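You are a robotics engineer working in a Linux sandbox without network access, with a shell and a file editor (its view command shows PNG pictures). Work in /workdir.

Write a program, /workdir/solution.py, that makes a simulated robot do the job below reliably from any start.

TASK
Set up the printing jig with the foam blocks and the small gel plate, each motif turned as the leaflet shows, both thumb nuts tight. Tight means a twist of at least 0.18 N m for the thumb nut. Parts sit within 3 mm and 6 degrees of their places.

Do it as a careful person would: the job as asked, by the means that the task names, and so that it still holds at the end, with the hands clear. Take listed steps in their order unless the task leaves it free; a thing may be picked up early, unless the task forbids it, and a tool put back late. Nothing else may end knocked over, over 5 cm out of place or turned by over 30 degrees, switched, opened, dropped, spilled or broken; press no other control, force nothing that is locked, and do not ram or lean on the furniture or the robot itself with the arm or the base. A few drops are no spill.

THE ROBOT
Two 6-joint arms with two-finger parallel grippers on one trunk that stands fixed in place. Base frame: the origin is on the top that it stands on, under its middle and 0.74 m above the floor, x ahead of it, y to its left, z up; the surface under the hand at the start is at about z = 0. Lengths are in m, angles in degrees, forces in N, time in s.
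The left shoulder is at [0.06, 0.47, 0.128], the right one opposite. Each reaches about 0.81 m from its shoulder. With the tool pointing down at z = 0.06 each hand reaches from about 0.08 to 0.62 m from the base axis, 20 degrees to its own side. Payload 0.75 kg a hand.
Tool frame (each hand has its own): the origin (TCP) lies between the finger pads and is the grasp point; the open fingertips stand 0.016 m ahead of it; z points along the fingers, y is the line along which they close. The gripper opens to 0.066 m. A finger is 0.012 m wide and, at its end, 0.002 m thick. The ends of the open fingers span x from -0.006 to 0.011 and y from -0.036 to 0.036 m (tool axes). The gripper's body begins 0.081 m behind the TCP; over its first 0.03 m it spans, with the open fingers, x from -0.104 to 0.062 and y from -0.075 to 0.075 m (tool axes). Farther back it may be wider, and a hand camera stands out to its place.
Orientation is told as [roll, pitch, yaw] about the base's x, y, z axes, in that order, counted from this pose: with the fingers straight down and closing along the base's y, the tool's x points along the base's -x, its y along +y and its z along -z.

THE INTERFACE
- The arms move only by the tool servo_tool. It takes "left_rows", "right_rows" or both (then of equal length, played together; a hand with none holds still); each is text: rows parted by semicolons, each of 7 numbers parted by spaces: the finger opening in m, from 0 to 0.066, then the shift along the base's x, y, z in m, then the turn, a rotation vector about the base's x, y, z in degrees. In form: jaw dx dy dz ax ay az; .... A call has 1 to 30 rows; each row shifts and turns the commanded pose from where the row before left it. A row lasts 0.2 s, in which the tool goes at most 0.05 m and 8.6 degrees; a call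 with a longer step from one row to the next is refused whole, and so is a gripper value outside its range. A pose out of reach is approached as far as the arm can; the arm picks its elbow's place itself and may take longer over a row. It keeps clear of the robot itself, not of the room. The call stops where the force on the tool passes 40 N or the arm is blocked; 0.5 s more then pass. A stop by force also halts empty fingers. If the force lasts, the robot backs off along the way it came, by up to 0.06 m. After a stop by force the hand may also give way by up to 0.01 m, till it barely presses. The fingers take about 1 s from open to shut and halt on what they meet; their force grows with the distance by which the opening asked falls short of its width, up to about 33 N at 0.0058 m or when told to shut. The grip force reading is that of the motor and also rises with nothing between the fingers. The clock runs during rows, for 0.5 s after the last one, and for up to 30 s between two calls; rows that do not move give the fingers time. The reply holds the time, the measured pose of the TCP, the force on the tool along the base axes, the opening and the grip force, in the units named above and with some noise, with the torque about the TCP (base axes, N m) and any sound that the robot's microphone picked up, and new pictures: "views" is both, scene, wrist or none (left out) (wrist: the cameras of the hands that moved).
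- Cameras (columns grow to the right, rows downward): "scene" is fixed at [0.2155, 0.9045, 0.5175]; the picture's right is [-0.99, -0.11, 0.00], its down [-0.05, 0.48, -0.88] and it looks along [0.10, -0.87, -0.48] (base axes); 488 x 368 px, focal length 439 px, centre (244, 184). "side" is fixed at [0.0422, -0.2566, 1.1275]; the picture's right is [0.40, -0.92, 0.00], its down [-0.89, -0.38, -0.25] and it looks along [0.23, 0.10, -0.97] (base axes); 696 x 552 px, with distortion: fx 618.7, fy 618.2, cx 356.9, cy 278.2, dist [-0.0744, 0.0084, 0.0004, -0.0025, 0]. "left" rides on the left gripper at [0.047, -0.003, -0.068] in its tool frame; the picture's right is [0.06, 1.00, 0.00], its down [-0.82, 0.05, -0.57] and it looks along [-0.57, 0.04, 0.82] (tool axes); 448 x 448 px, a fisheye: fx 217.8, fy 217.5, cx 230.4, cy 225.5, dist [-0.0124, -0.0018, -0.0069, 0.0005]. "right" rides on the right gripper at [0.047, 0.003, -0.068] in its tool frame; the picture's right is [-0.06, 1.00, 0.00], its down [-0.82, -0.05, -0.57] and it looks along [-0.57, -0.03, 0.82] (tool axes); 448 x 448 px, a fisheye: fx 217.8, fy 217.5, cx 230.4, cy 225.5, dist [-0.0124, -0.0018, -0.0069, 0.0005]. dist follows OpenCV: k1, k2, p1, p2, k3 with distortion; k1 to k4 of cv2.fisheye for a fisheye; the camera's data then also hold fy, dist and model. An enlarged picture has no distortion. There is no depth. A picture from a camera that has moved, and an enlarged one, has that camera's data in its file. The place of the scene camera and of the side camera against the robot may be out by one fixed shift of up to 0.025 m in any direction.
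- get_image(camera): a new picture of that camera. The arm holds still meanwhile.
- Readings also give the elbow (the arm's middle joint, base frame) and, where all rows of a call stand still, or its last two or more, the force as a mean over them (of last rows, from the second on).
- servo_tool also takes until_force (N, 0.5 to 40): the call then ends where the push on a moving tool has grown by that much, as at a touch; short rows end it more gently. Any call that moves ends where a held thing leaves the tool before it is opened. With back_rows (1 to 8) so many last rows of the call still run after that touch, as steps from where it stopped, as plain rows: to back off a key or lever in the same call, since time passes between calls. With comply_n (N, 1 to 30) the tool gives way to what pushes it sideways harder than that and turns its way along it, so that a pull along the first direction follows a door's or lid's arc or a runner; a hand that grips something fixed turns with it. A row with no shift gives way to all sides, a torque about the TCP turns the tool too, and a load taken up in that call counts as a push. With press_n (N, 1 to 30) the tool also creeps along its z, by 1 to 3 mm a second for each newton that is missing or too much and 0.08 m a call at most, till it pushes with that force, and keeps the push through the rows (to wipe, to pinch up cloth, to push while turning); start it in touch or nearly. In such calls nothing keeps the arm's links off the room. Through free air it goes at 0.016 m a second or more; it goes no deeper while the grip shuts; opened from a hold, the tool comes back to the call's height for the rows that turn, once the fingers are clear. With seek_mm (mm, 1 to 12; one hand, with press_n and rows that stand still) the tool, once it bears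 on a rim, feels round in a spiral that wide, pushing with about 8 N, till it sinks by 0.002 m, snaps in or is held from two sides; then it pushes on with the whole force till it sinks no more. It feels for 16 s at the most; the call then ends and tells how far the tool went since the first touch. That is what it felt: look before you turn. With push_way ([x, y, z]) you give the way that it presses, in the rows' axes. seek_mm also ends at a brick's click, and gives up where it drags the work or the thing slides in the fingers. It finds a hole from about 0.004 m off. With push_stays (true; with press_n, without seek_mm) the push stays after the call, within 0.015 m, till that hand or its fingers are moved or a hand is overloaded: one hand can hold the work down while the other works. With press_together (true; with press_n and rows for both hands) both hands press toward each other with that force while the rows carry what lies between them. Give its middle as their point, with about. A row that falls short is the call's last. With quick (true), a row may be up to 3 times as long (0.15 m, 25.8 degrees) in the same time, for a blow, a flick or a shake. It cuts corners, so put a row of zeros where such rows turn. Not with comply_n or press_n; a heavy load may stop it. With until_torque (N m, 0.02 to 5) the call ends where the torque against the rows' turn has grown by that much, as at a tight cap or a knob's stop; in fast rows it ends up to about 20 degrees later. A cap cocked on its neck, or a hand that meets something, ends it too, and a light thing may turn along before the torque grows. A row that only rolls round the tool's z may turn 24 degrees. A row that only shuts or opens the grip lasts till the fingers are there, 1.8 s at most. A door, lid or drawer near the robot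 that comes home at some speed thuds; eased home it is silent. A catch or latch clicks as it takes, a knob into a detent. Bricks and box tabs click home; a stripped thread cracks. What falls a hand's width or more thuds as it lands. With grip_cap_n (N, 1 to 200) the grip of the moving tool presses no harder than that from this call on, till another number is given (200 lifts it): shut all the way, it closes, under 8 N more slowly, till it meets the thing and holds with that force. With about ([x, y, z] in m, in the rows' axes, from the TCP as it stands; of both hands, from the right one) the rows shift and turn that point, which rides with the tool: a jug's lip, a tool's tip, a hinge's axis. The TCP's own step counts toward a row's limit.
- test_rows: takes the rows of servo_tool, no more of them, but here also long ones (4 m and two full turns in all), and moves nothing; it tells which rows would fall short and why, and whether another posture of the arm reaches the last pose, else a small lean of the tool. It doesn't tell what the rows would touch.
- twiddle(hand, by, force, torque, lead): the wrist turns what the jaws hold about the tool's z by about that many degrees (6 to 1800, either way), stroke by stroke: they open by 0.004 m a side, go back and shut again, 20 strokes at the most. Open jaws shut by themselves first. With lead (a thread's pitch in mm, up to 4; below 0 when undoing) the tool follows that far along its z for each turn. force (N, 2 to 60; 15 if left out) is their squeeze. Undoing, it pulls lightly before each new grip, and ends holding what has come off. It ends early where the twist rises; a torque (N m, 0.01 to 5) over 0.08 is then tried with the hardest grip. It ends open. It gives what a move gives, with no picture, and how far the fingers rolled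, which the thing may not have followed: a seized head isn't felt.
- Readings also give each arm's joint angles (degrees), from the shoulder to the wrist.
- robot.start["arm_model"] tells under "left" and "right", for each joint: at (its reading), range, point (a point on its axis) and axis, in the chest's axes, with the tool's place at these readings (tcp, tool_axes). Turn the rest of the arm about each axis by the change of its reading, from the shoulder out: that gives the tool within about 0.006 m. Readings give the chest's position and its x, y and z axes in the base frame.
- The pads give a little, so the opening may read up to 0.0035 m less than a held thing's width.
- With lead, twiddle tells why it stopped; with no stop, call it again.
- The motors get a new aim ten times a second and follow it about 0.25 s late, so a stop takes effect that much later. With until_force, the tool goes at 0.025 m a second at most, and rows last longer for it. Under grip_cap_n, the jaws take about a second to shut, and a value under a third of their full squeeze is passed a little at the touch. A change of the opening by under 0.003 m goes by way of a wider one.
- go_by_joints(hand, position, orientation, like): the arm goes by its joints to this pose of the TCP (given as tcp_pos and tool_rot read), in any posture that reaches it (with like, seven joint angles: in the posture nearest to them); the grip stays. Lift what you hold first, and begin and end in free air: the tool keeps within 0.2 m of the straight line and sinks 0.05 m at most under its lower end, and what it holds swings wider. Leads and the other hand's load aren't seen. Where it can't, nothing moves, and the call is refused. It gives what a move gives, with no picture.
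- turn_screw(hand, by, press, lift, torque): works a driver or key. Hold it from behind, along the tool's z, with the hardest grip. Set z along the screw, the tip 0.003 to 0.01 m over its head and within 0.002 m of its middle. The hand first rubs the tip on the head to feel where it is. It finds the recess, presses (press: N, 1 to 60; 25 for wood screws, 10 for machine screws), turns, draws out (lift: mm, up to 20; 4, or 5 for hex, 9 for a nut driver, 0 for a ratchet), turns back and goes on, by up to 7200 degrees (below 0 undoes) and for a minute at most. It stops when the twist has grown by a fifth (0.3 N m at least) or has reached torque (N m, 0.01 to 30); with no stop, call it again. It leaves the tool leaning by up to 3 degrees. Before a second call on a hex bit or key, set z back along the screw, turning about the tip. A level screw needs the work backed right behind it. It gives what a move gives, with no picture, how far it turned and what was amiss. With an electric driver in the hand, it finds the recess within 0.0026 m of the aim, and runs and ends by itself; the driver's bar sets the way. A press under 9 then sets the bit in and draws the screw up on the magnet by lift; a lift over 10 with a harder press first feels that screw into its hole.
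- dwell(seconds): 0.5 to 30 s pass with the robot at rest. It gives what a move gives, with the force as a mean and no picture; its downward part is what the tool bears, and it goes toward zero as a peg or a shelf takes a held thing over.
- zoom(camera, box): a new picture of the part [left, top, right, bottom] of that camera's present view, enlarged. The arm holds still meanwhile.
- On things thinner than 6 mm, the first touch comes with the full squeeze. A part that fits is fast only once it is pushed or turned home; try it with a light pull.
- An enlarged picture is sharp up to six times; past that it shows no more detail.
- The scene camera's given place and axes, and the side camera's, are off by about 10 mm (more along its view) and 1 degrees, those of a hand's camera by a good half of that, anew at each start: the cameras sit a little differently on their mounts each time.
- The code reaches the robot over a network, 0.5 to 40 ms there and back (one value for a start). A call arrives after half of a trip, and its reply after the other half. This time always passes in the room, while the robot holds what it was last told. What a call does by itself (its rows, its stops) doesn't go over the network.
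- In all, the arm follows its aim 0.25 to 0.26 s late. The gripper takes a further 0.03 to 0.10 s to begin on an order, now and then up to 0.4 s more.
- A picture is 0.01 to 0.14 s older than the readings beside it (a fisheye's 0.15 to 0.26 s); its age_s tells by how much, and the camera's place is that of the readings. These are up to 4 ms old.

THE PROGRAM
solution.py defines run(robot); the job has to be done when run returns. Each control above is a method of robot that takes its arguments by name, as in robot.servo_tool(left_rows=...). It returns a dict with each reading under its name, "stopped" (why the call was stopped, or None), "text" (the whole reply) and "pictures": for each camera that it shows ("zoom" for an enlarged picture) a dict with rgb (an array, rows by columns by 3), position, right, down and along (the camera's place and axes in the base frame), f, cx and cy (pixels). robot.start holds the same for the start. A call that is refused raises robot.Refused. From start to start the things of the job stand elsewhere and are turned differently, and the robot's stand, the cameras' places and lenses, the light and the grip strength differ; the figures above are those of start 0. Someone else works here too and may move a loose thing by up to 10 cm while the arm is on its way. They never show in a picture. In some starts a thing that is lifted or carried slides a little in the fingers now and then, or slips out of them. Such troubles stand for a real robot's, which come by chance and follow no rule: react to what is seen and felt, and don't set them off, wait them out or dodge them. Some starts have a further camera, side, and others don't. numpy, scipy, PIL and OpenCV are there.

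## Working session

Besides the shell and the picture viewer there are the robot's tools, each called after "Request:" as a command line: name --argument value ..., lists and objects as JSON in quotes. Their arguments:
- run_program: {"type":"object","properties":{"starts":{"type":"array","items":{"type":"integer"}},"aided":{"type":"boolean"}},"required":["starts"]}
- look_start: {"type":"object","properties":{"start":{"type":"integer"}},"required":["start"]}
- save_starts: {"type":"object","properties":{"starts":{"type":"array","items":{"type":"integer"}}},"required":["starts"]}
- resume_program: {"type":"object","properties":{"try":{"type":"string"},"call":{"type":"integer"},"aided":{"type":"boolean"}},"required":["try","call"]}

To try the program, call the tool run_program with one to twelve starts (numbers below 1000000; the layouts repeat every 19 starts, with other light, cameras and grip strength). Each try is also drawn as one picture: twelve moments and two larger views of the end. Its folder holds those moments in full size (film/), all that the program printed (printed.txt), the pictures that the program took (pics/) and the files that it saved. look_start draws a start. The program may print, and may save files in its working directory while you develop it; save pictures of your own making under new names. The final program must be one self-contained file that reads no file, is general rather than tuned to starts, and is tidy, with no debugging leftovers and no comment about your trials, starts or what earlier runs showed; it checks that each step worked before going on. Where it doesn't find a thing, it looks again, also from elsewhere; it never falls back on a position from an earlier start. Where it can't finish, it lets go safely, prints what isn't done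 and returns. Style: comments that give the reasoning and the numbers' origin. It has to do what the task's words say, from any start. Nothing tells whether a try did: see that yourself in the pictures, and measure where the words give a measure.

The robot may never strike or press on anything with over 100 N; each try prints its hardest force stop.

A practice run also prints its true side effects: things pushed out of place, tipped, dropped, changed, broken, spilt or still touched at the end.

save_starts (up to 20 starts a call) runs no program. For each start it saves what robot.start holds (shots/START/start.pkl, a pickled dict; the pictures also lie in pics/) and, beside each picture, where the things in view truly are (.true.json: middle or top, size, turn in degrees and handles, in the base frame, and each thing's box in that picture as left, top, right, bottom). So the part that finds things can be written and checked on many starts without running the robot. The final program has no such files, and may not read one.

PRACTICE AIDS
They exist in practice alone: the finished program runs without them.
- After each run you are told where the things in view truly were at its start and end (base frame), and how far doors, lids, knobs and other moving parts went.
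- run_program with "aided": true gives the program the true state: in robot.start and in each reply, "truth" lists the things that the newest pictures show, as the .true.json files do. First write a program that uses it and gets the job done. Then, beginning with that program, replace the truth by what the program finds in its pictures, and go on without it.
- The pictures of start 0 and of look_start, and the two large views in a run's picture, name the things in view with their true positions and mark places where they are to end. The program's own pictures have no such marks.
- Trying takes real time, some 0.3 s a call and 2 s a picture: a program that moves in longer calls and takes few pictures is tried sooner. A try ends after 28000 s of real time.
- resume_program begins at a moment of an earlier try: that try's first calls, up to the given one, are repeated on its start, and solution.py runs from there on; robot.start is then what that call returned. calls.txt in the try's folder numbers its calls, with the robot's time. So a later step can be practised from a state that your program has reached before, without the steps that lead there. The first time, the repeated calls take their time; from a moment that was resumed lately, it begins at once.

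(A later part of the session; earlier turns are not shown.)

```bash
cd /workdir; python3 - <<'E'
import json,glob,pickle
for s in range(12,19):
    th={}
    for f in glob.glob(f'/workdir/shots/{s}/pics/*.true.json'):
        for t in json.load(open(f))['things']:
            th[(t['name'],tuple(t.get('centre',t.get('top',[]))))]=t
    d=pickle.load(open(f'/workdir/shots/{s}/start.pkl','rb'))
    print('--',s,d['left_tcp_pos'],d['right_tcp_pos'])
    for k in sorted(th):
        t=th[k]
        if 'size' in t: print('   ',t['name'],t['centre'],t['yaw'],t['tilt'],t['foot_top_z'])
        else: print('   ',t)
E
```

```text
-- 12 [0.3806, 0.3791, 0.2591] [0.3945, -0.4699, 0.2023]
    black lock bar [0.357, 0.15, 0.016] -88.0 0 [0.006, 0.027]
    blue fish block [0.159, 0.222, 0.017] 127.0 0 [0.006, 0.028]
    folded teal t-shirt [0.242, 0.736, 0.03] -89.0 0 [0.02, 0.041]
    green tree block [0.225, 0.37, 0.017] 75.0 0 [0.006, 0.028]
    orange boat block [0.295, 0.478, 0.015] 57.0 9 [0.0, 0.03]
    pink heart block [0.341, 0.226, 0.017] 85.0 0 [0.006, 0.028]
    {'name': 'pink t-shirt', 'centre': [0.459, 0.752, 0.033], 'corners': [[0.367, 0.768, 0.02], [0.461, 0.654, 0.004], [0.552, 0.778, 0.003], [0.432, 0.826, 0.066]], 'top_z': 0.101, 'box': [352, 146, 433, 234]}
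    printing jig [0.249, 0.011, 0.025] 7.0 0 [0.006, 0.044]
    purple moon block [0.389, 0.482, 0.014] 6.0 10 [0.0, 0.028]
    red paper frame [0.179, -0.253, 0.019] -141.0 0 [0.006, 0.032]
    small gel plate [0.38, 0.335, 0.017] -78.0 0 [0.006, 0.028]
    thumb nut [0.454, -0.273, 0.014] 109.0 0 [0.006, 0.022]
    thumb nut [0.474, -0.412, 0.014] -39.0 0 [0.006, 0.022]
    yellow house block [0.192, 0.287, 0.017] -166.0 0 [0.006, 0.028]
-- 13 [0.372, 0.3002, 0.2192] [0.3444, -0.0705, 0.2161]
    black lock bar [0.457, 0.463, 0.016] -168.0 6 [0.0, 0.033]
    blue fish block [0.172, 0.141, 0.017] 90.0 0 [0.006, 0.028]
    green tree block [0.228, 0.259, 0.017] 53.0 0 [0.006, 0.028]
    leaflet [0.572, 0.002, 0.139] -90.0 0 [0.006, 0.271]
    orange boat block [0.195, 0.367, 0.017] -176.0 0 [0.006, 0.028]
    pink heart block [0.31, 0.34, 0.017] 97.0 0 [0.006, 0.028]
    printing jig [0.314, 0.002, 0.025] -90.0 0 [0.006, 0.044]
    purple moon block [0.164, 0.06, 0.017] -68.0 0 [0.006, 0.028]
    red paper frame [0.201, -0.273, 0.023] -145.0 2 [0.006, 0.04]
    small gel plate [0.304, 0.496, 0.015] -22.0 4 [0.0, 0.03]
    thumb nut [0.43, -0.434, 0.014] -152.0 0 [0.006, 0.022]
    thumb nut [0.466, -0.341, 0.014] -90.0 0 [0.006, 0.022]
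    white work board [0.423, 0.002, 0.007] -90.0 0 [0.0, 0.014]
    yellow house block [0.338, 0.262, 0.017] -175.0 0 [0.006, 0.028]
-- 14 [0.336, 0.1069, 0.2181] [0.3116, -0.1645, 0.2195]
    black lock bar [0.298, 0.349, 0.016] 177.0 0 [0.006, 0.027]
    blue fish block [0.362, 0.314, 0.017] -24.0 0 [0.006, 0.028]
    green tree block [0.219, 0.095, 0.017] 56.0 0 [0.006, 0.028]
    leaflet [0.622, 0.002, 0.139] -90.0 0 [0.006, 0.271]
    orange boat block [0.225, 0.23, 0.017] 119.0 0 [0.006, 0.028]
    pink heart block [0.42, 0.404, 0.017] 125.0 0 [0.006, 0.028]
    printing jig [0.388, -0.001, 0.025] -71.0 0 [0.006, 0.044]
    purple moon block [0.235, 0.308, 0.017] -103.0 0 [0.006, 0.028]
    red paper frame [0.384, -0.26, 0.027] -90.0 0 [0.014, 0.04]
    small gel plate [0.385, 0.509, 0.014] 41.0 3 [0.0, 0.029]
    thumb nut [0.255, -0.41, 0.014] 11.0 0 [0.006, 0.022]
    thumb nut [0.557, -0.244, 0.014] 60.0 0 [0.006, 0.022]
    white work board [0.473, 0.002, 0.007] -90.0 0 [0.0, 0.014]
    yellow house block [0.226, -0.023, 0.017] 85.0 0 [0.006, 0.028]
-- 15 [0.3508, 0.227, 0.2183] [0.3255, -0.1348, 0.2594]
    black lock bar [0.275, 0.451, 0.016] 73.0 0 [0.006, 0.027]
    blue fish block [0.413, 0.177, 0.017] 3.0 0 [0.006, 0.028]
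    green tree block [0.437, 0.364, 0.017] -32.0 0 [0.006, 0.028]
    leaflet [0.572, 0.002, 0.139] -90.0 0 [0.006, 0.271]
    orange boat block [0.333, 0.177, 0.017] -88.0 0 [0.006, 0.028]
    pink heart block [0.413, 0.252, 0.017] -86.0 0 [0.006, 0.028]
    printing jig [0.314, 0.002, 0.025] -90.0 0 [0.006, 0.044]
    purple moon block [0.483, 0.261, 0.017] 80.0 0 [0.006, 0.028]
    red paper frame [0.196, -0.276, 0.023] -12.0 2 [0.005, 0.041]
    small gel plate [0.267, 0.327, 0.017] -96.0 0 [0.006, 0.028]
    thumb nut [0.408, -0.186, 0.014] -174.0 0 [0.006, 0.022]
    thumb nut [0.417, -0.44, 0.014] 8.0 0 [0.006, 0.022]
    white work board [0.423, 0.002, 0.007] -90.0 0 [0.0, 0.014]
    yellow house block [0.188, 0.193, 0.017] -153.0 0 [0.006, 0.028]
-- 16 [0.3253, 0.1376, 0.2445] [0.312, -0.1634, 0.2185]
    black lock bar [0.379, 0.39, 0.016] 81.0 0 [0.006, 0.027]
    blue fish block [0.228, 0.026, 0.017] 132.0 0 [0.006, 0.028]
    green tree block [0.211, 0.092, 0.017] 156.0 0 [0.006, 0.028]
    leaflet [0.622, -0.048, 0.139] -90.0 0 [0.006, 0.271]
    orange boat block [0.521, 0.286, 0.017] 31.0 0 [0.006, 0.028]
    pink heart block [0.484, 0.355, 0.017] 122.0 0 [0.006, 0.028]
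    printing jig [0.364, -0.048, 0.025] -90.0 0 [0.006, 0.044]
    purple moon block [0.396, 0.325, 0.017] -34.0 0 [0.006, 0.028]
    red paper frame [0.384, -0.31, 0.027] -90.0 0 [0.014, 0.04]
    small gel plate [0.264, 0.314, 0.017] 93.0 0 [0.006, 0.028]
    thumb nut [0.405, -0.556, 0.008] -99.0 0 [0.0, 0.016]
    thumb nut [0.479, -0.528, 0.012] 1.0 90 [-0.004, 0.028]
    white work board [0.473, -0.048, 0.007] -90.0 0 [0.0, 0.014]
    yellow house block [0.377, 0.153, 0.017] -178.0 0 [0.006, 0.028]
-- 17 [0.3185, 0.2718, 0.3022] [0.351, -0.0302, 0.2198]
    black lock bar [0.367, 0.391, 0.016] 13.0 0 [0.006, 0.027]
    blue fish block [0.295, 0.337, 0.017] -27.0 0 [0.006, 0.028]
    green tree block [0.395, -0.05, 0.017] -153.0 0 [0.006, 0.028]
    leaflet [0.572, 0.002, 0.139] -90.0 0 [0.006, 0.271]
    orange boat block [0.435, 0.319, 0.017] -18.0 0 [0.006, 0.028]
    pink heart block [0.228, 0.238, 0.017] 172.0 0 [0.006, 0.028]
    printing jig [0.224, 0.01, 0.025] -109.0 0 [0.006, 0.044]
    purple moon block [0.231, 0.412, 0.017] 14.0 0 [0.006, 0.028]
    red paper frame [0.173, -0.265, 0.021] -166.0 4 [0.0, 0.042]
    small gel plate [0.107, 0.301, 0.015] -58.0 3 [0.0, 0.029]
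    thumb nut [0.431, -0.229, 0.014] 89.0 0 [0.006, 0.022]
    thumb nut [0.436, -0.515, 0.008] 66.0 0 [0.0, 0.016]
    white work board [0.423, 0.002, 0.007] -90.0 0 [0.0, 0.014]
    yellow house block [0.448, 0.406, 0.017] -94.0 0 [0.006, 0.028]
-- 18 [0.3148, 0.1613, 0.2472] [0.3239, -0.1389, 0.2492]
    black lock bar [0.511, 0.322, 0.016] 59.0 0 [0.006, 0.027]
    blue fish block [0.439, 0.116, 0.017] -80.0 0 [0.006, 0.028]
    green tree block [0.36, 0.229, 0.017] 119.0 0 [0.006, 0.028]
    leaflet [0.622, -0.048, 0.139] -90.0 0 [0.006, 0.271]
    orange boat block [0.119, 0.039, 0.011] -112.0 0 [0.0, 0.022]
    pink heart block [0.343, 0.385, 0.017] -86.0 0 [0.006, 0.028]
    printing jig [0.364, -0.048, 0.025] -90.0 0 [0.006, 0.044]
    purple moon block [0.538, 0.232, 0.017] 151.0 0 [0.006, 0.028]
    red paper frame [0.514, -0.445, 0.024] 44.0 3 [0.006, 0.042]
    small gel plate [0.332, 0.299, 0.017] 93.0 0 [0.006, 0.028]
    thumb nut [0.253, -0.412, 0.014] 168.0 0 [0.006, 0.022]
    thumb nut [0.253, -0.324, 0.014] 169.0 0 [0.006, 0.022]
    white work board [0.473, -0.048, 0.007] -90.0 0 [0.0, 0.014]
    yellow house block [0.451, 0.466, 0.011] 52.0 0 [0.0, 0.022]
```

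View /workdir/dev/m_side0.jpg

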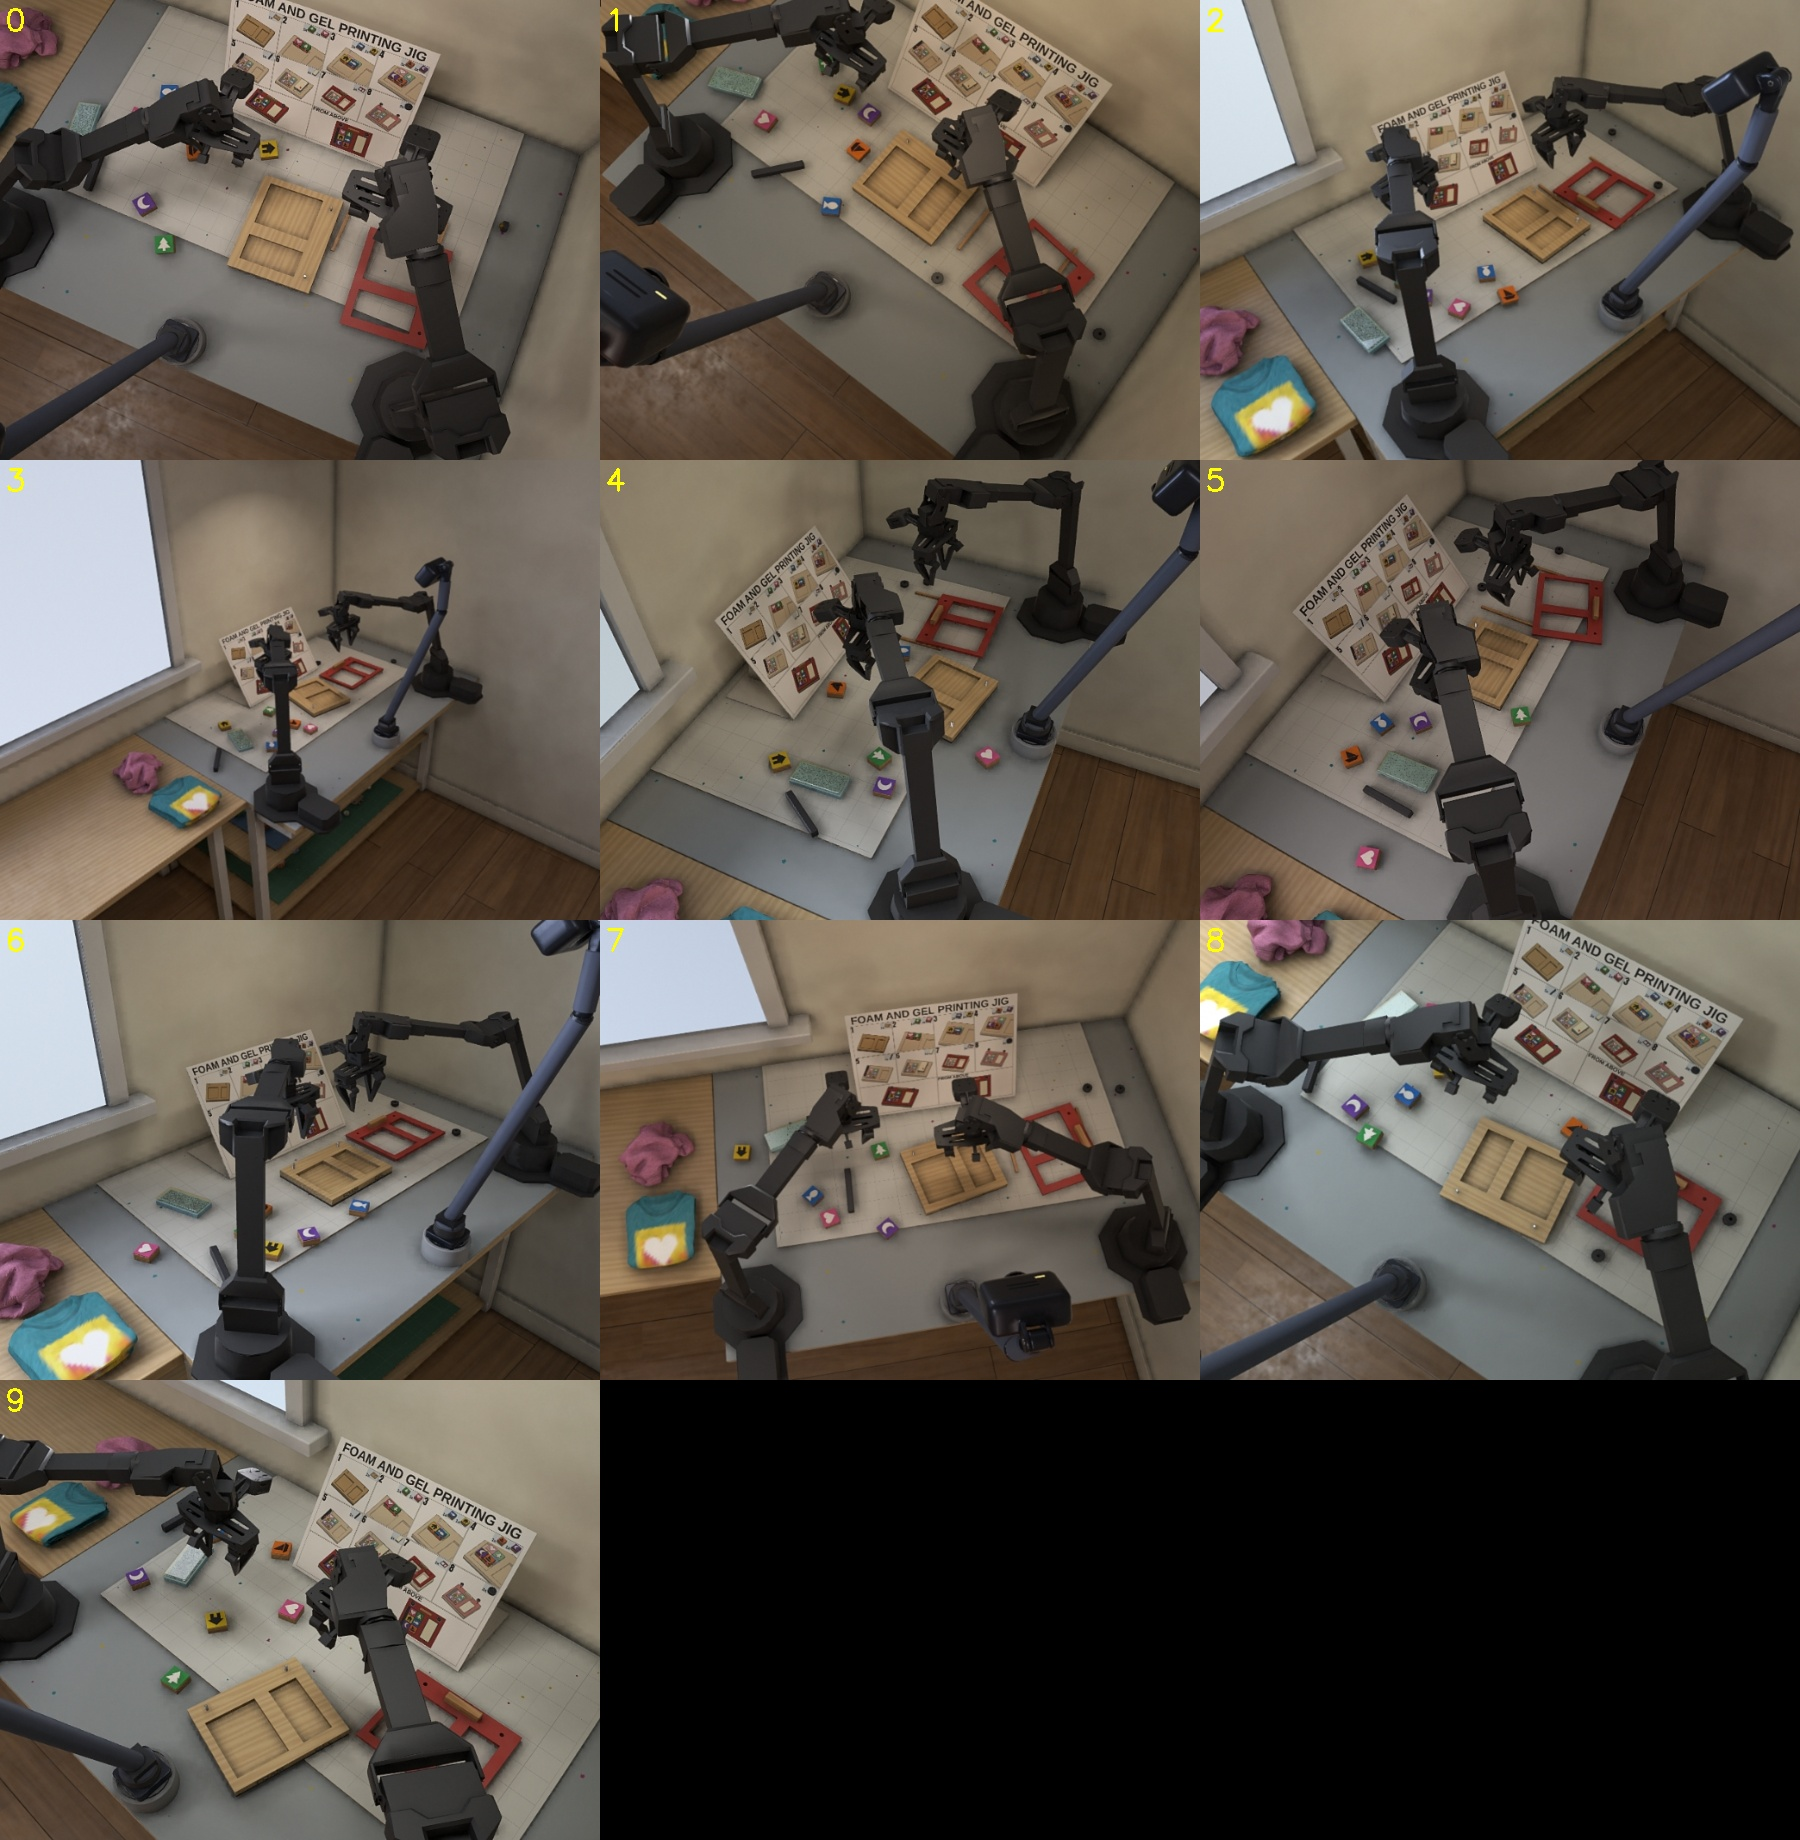

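View /workdir/dev/m_side10.jpg

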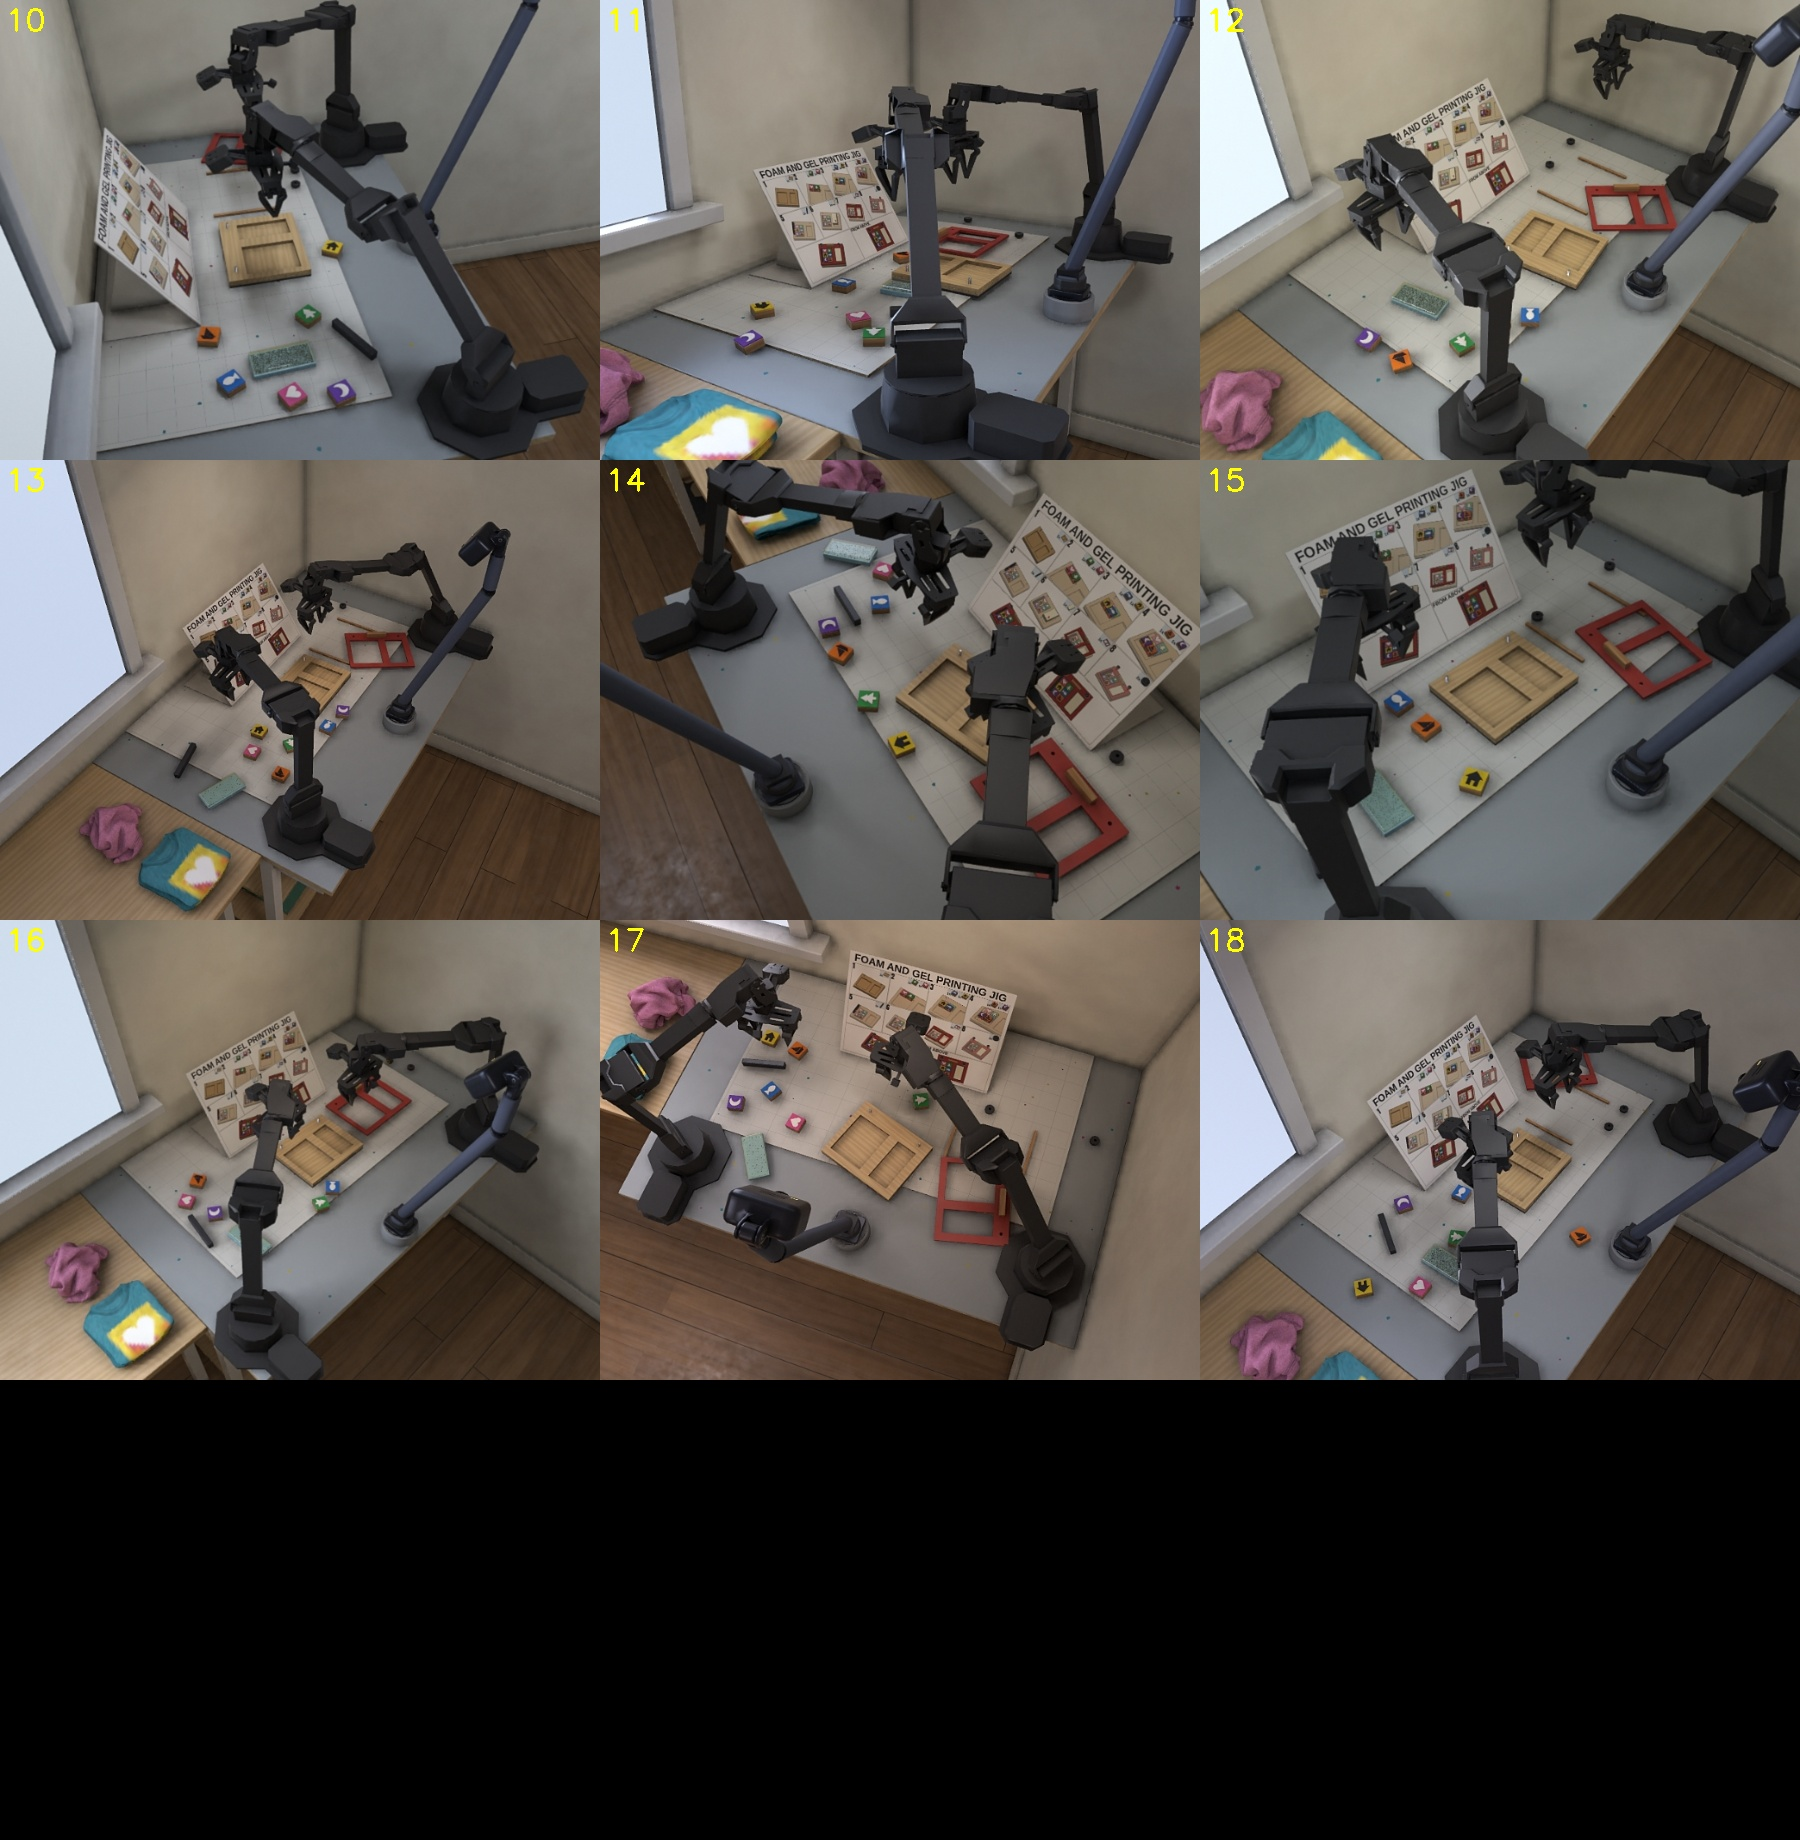

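```bash
cd /workdir; cat > solution.py <<'E'
import numpy as np, cv2, time
def run(robot):
    def save(n,r,c):
        p=r['pictures'][c]
        cv2.imwrite(n+'.png',p['rgb'][:,:,::-1])
        print(n,{k:(v.shape if k=='rgb' else v) for k,v in p.items()})
    r=robot.servo_tool(left_rows=';'.join(['0.066 0 0.04 0.01 0 0 0']*7),right_rows=';'.join(['0.066 -0.01 -0.03 0.0 0 0 0']*7))
    print(r['text'])
    r=robot.get_image(camera='side'); save('side',r,'side'); print(r['text'])
    r=robot.zoom(camera='side',box=[250,0,520,210]); save('z0',r,'zoom'); print(r['text'])
    for i,b in enumerate([[260,0,390,100],[380,20,520,130],[255,60,385,160],[360,100,490,205]]):
        r=robot.zoom(camera='side',box=b); save('z%d'%(i+1),r,'zoom')
    r=robot.zoom(camera='side',box=[255,200,405,360]); save('zj',r,'zoom')
    r=robot.zoom(camera='left',box=[124,100,324,300]); save('zl',r,'zoom'); print(r['text'])
E
```

```text
(no output)
```

Request:
run_program --starts '[0]' --aided true

```text
start 0: the program ran to its end; ended at 2 s after 9 calls; force stops 0; side effects: none; picture: runs/002_start0/film.png
truly, at the start (base frame, m): printing jig middle [0.3, -0.103, 0.025], turned -177.0 degrees; pink heart block middle [0.427, 0.321, 0.017], turned -86.0 degrees; green tree block middle [0.175, 0.126, 0.013], turned -61.0 degrees; yellow house block middle [0.466, 0.013, 0.017], turned -150.0 degrees; blue fish block middle [0.51, 0.285, 0.017], turned 111.0 degrees; purple moon block middle [0.24, 0.208, 0.017], turned -34.0 degrees; orange boat block middle [0.4, 0.162, 0.017], turned -149.0 degrees; black lock bar middle [0.279, 0.354, 0.016], turned 100.0 degrees; small gel plate middle [0.358, 0.436, 0.015], turned -78.0 degrees; red paper frame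 middle [0.28, -0.363, 0.025], turned -175.0 degrees; thumb nut middle [0.501, -0.53, 0.012], turned 6.0 degrees; thumb nut middle [0.505, -0.304, 0.014], turned 75.0 degrees; white work board middle [0.473, -0.048, 0.007], turned -90.0 degrees; leaflet middle [0.622, -0.048, 0.139], turned -90.0 degrees
truly, at the end (base frame, m): printing jig middle [0.3, -0.103, 0.025], turned -177.0 degrees; pink heart block middle [0.427, 0.321, 0.017], turned -86.0 degrees; green tree block middle [0.175, 0.126, 0.013], turned -61.0 degrees; yellow house block middle [0.466, 0.013, 0.017], turned -150.0 degrees; blue fish block middle [0.51, 0.285, 0.017], turned 111.0 degrees; purple moon block middle [0.24, 0.208, 0.017], turned -34.0 degrees; orange boat block middle [0.4, 0.162, 0.017], turned -149.0 degrees; black lock bar middle [0.279, 0.354, 0.016], turned 100.0 degrees; small gel plate middle [0.358, 0.436, 0.015], turned -78.0 degrees; red paper frame middle [0.28, -0.363, 0.025], turned -175.0 degrees; thumb nut middle [0.501, -0.53, 0.012], turned 6.0 degrees; thumb nut middle [0.505, -0.304, 0.014], turned 75.0 degrees
 about the tool's z of: [200.0, -140.0]
right joints allow a turn about the tool's z of: [180.0, -160.0]
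chest position: [-0.0, -0.0001, 0.1281]
chest axes: [[1.0, 0.0, 0.0], [0.0, 1.0, 0.0], [0.0, 0.0, 1.0]]
side {'position': array([ 0.0422, -0.2566,  1.1275]), 'right': array([ 0.3957, -0.9184,  0.    ]), 'down': array([-0.8896, -0.3833, -0.2484]), 'along': array([ 0.2281,  0.0983, -0.9687]), 'f': 618.7, 'cx': 356.9, 'cy': 278.2, 'fy': 618.2, 'dist': array([-0.0744,  0.0084,  0.0004, -0.0025,  0.    ]), 'model': 'radial', 'age_s': 0.05, 'rgb': (552, 696, 3)}
taken
z0 {'position': array([ 0.0422, -0.2566,  1.1275]), 'right': array([ 0.3957, -0.9184,  0.    ]), 'down': array([-0.8896, -0.3833, -0.2484]), 'along': array([ 0.2281,  0.0983, -0.9687]), 'f': 1562.4, 'cx': 273.5, 'cy': 720.4, 'age_s': 0.047, 'rgb': (549, 696, 3)}
2.53 times; it has an f, cx and cy of its own
z1 {'position': array([ 0.0422, -0.2566,  1.1275]), 'right': array([ 0.3957, -0.9184,  0.    ]), 'down': array([-0.8896, -0.3833, -0.2484]), 'along': array([ 0.2281,  0.0983, -0.9687]), 'f': 3259.3, 'cx': 517.1, 'cy': 1493.0, 'age_s': 0.02, 'rgb': (549, 696, 3)}
z2 {'position': array([ 0.0422, -0.2566,  1.1275]), 'right': array([ 0.3957, -0.9184,  0.    ]), 'down': array([-0.8896, -0.3833, -0.2484]), 'along': array([ 0.2281,  0.0983, -0.9687]), 'f': 2961.4, 'cx': -107.2, 'cy': 1262.3, 'age_s': 0.037, 'rgb': (549, 696, 3)}
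z3 {'position': array([ 0.0422, -0.2566,  1.1275]), 'right': array([ 0.3957, -0.9184,  0.    ]), 'down': array([-0.8896, -0.3833, -0.2484]), 'along': array([ 0.2281,  0.0983, -0.9687]), 'f': 3278.2, 'cx': 544.4, 'cy': 1173.7, 'age_s': 0.043, 'rgb': (549, 696, 3)}
z4 {'position': array([ 0.0422, -0.2566,  1.1275]), 'right': array([ 0.3957, -0.9184,  0.    ]), 'down': array([-0.8896, -0.3833, -0.2484]), 'along': array([ 0.2281,  0.0983, -0.9687]), 'f': 3172.6, 'cx': -5.6, 'cy': 925.0, 'age_s': 0.026, 'rgb': (549, 696, 3)}
zj {'position': array([ 0.0422, -0.2566,  1.1275]), 'right': array([ 0.3957, -0.9184,  0.    ]), 'down': array([-0.8896, -0.3833, -0.2484]), 'along': array([ 0.2281,  0.0983, -0.9687]), 'f': 2116.2, 'cx': 440.1, 'cy': 268.4, 'age_s': 0.033, 'rgb': (549, 696, 3)}
zl {'position': array([0.3053, 0.311 , 0.3603]), 'right': array([-0.0528,  0.9986,  0.0091]), 'down': array([0.8284, 0.0387, 0.5588]), 'along': array([ 0.5577,  0.0371, -0.8293]), 'f': 390.5, 'cx': 241.1, 'cy': 289.7, 'age_s': 0.225, 'rgb': (448, 448, 3)}
1.79 times; it has an f, cx and cy of its own
```

```bash
cd /workdir; ls -R runs/002_start0; cat runs/002_start0/calls.txt; head -40 runs/002_start0/printed.txt
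```

```text
runs/002_start0:
calls.txt
film
film.png
pics
printed.txt
side.png
solution.py
z0.png
z1.png
z2.png
z3.png
z4.png
zj.png
zl.png

runs/002_start0/film:
00_0s.png
01_0s.png
02_0s.png
03_0s.png
04_0s.png
05_0s.png
06_2s.png
07_2s.png
08_2s.png
09_2s.png
10_2s.png
11_2s.png

runs/002_start0/pics:
000_left.json
000_left.png
000_right.json
000_right.png
000_scene.json
000_scene.png
000_side.json
000_side.png
002_side.json
002_side.png
003_zoom.json
003_zoom.png
004_zoom.json
004_zoom.png
005_zoom.json
005_zoom.png
006_zoom.json
006_zoom.png
007_zoom.json
007_zoom.png
008_zoom.json
008_zoom.png
009_zoom.json
009_zoom.png
1 2.0 s servo_tool
2 2.0 s get_image
3 2.0 s zoom
4 2.0 s zoom
5 2.1 s zoom
6 2.1 s zoom
7 2.2 s zoom
8 2.2 s zoom
9 2.3 s zoom
clock: 2.0
left_tcp_pos: [0.3513, 0.313, 0.2918]
left_tool_rot: [0.3, 1.1, -0.2]
left_ft_force: [7.1, -4.4, 4.3]
left_moment: [-0.05, -0.06, 0.09]
left_grip_width: 0.0658
left_gripper_force: 0.0
left_joint angles: [28.2, -3.5, 0.0, 81.9, 0.3, 102.8, 27.9]
left_elbow: [0.0958, 0.4516, 0.4312]
right_tcp_pos: [0.2414, -0.4903, 0.3284]
right_tool_rot: [0.1, 0.4, 0.0]
right_ft_force: [3.8, -0.3, 3.4]
right_moment: [0.07, -0.06, -0.08]
right_grip_width: 0.0658
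right_gripper_force: 0.1
right_joint angles: [-6.4, -29.4, 0.0, 98.0, 0.0, 111.9, -6.4]
right_elbow: [-0.0342, -0.4612, 0.4184]
left joints allow a turn about the tool's z of: [200.0, -140.0]
right joints allow a turn about the tool's z of: [180.0, -160.0]
chest position: [-0.0, -0.0001, 0.1281]
chest axes: [[1.0, 0.0, 0.0], [0.0, 1.0, 0.0], [0.0, 0.0, 1.0]]
side {'position': array([ 0.0422, -0.2566,  1.1275]), 'right': array([ 0.3957, -0.9184,  0.    ]), 'down': array([-0.8896, -0.3833, -0.2484]), 'along': array([ 0.2281,  0.0983, -0.9687]), 'f': 618.7, 'cx': 356.9, 'cy': 278.2, 'fy': 618.2, 'dist': array([-0.0744,  0.0084,  0.0004, -0.0025,  0.    ]), 'model': 'radial', 'age_s': 0.05, 'rgb': (552, 696, 3)}
taken
z0 {'position': array([ 0.0422, -0.2566,  1.1275]), 'right': array([ 0.3957, -0.9184,  0.    ]), 'down': array([-0.8896, -0.3833, -0.2484]), 'along': array([ 0.2281,  0.0983, -0.9687]), 'f': 1562.4, 'cx': 273.5, 'cy': 720.4, 'age_s': 0.047, 'rgb': (549, 696, 3)}
2.53 times; it has an f, cx and cy of its own
z1 {'position': array([ 0.0422, -0.2566,  1.1275]), 'right': array([ 0.3957, -0.9184,  0.    ]), 'down': array([-0.8896, -0.3833, -0.2484]), 'along': array([ 0.2281,  0.0983, -0.9687]), 'f': 3259.3, 'cx': 517.1, 'cy': 1493.0, 'age_s': 0.02, 'rgb': (549, 696, 3)}
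z2 {'position': array([ 0.0422, -0.2566,  1.1275]), 'right': array([ 0.3957, -0.9184,  0.    ]), 'down': array([-0.8896, -0.3833, -0.2484]), 'along': array([ 0.2281,  0.0983, -0.9687]), 'f': 2961.4, 'cx': -107.2, 'cy': 1262.3, 'age_s': 0.037, 'rgb': (549, 696, 3)}
z3 {'position': array([ 0.0422, -0.2566,  1.1275]), 'right': array([ 0.3957, -0.9184,  0.    ]), 'down': array([-0.8896, -0.3833, -0.2484]), 'along': array([ 0.2281,  0.0983, -0.9687]), 'f': 3278.2, 'cx': 544.4, 'cy': 1173.7, 'age_s': 0.043, 'rgb': (549, 696, 3)}
z4 {'position': array([ 0.0422, -0.2566,  1.1275]), 'right': array([ 0.3957, -0.9184,  0.    ]), 'down': array([-0.8896, -0.3833, -0.2484]), 'along': array([ 0.2281,  0.0983, -0.9687]), 'f': 3172.6, 'cx': -5.6, 'cy': 925.0, 'age_s': 0.026, 'rgb': (549, 696, 3)}
zj {'position': array([ 0.0422, -0.2566,  1.1275]), 'right': array([ 0.3957, -0.9184,  0.    ]), 'down': array([-0.8896, -0.3833, -0.2484]), 'along': array([ 0.2281,  0.0983, -0.9687]), 'f': 2116.2, 'cx': 440.1, 'cy': 268.4, 'age_s': 0.033, 'rgb': (549, 696, 3)}
zl {'position': array([0.3053, 0.311 , 0.3603]), 'right': array([-0.0528,  0.9986,  0.0091]), 'down': array([0.8284, 0.0387, 0.5588]), 'along': array([ 0.5577,  0.0371, -0.8293]), 'f': 390.5, 'cx': 241.1, 'cy': 289.7, 'age_s': 0.225, 'rgb': (448, 448, 3)}
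1.79 times; it has an f, cx and cy of its own
```

View /workdir/runs/002_start0/film.png

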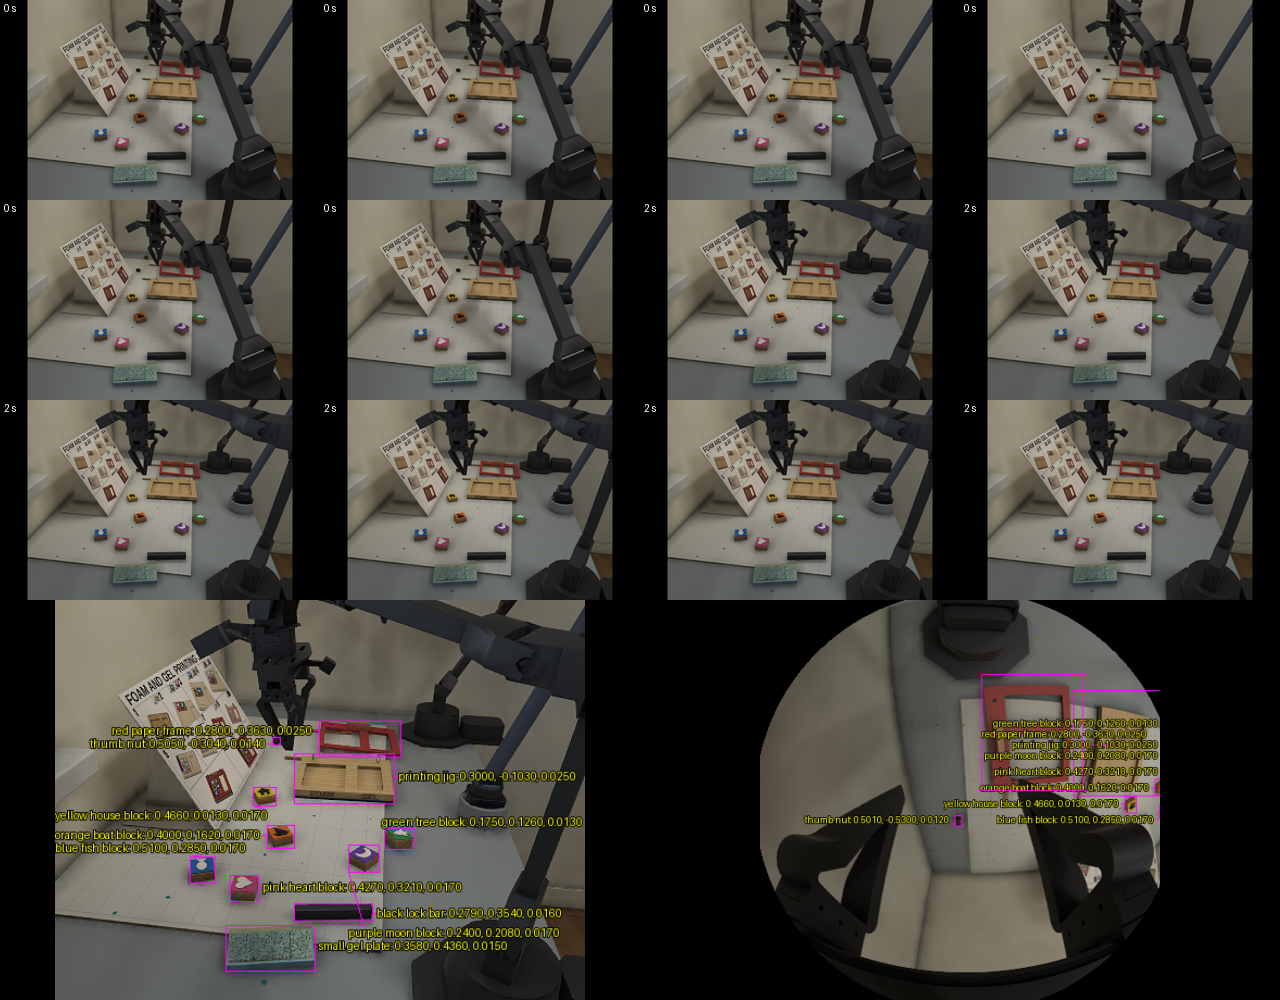

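```bash
cd /workdir/runs/002_start0; python3 -c "
import cv2,numpy as np
a=[cv2.imread(f'z{i}.png') for i in range(1,5)]
cv2.imwrite('/workdir/dev/leaf.png',np.vstack([np.hstack(a[:2]),np.hstack(a[2:])]))"
```

```text
(no output)
```

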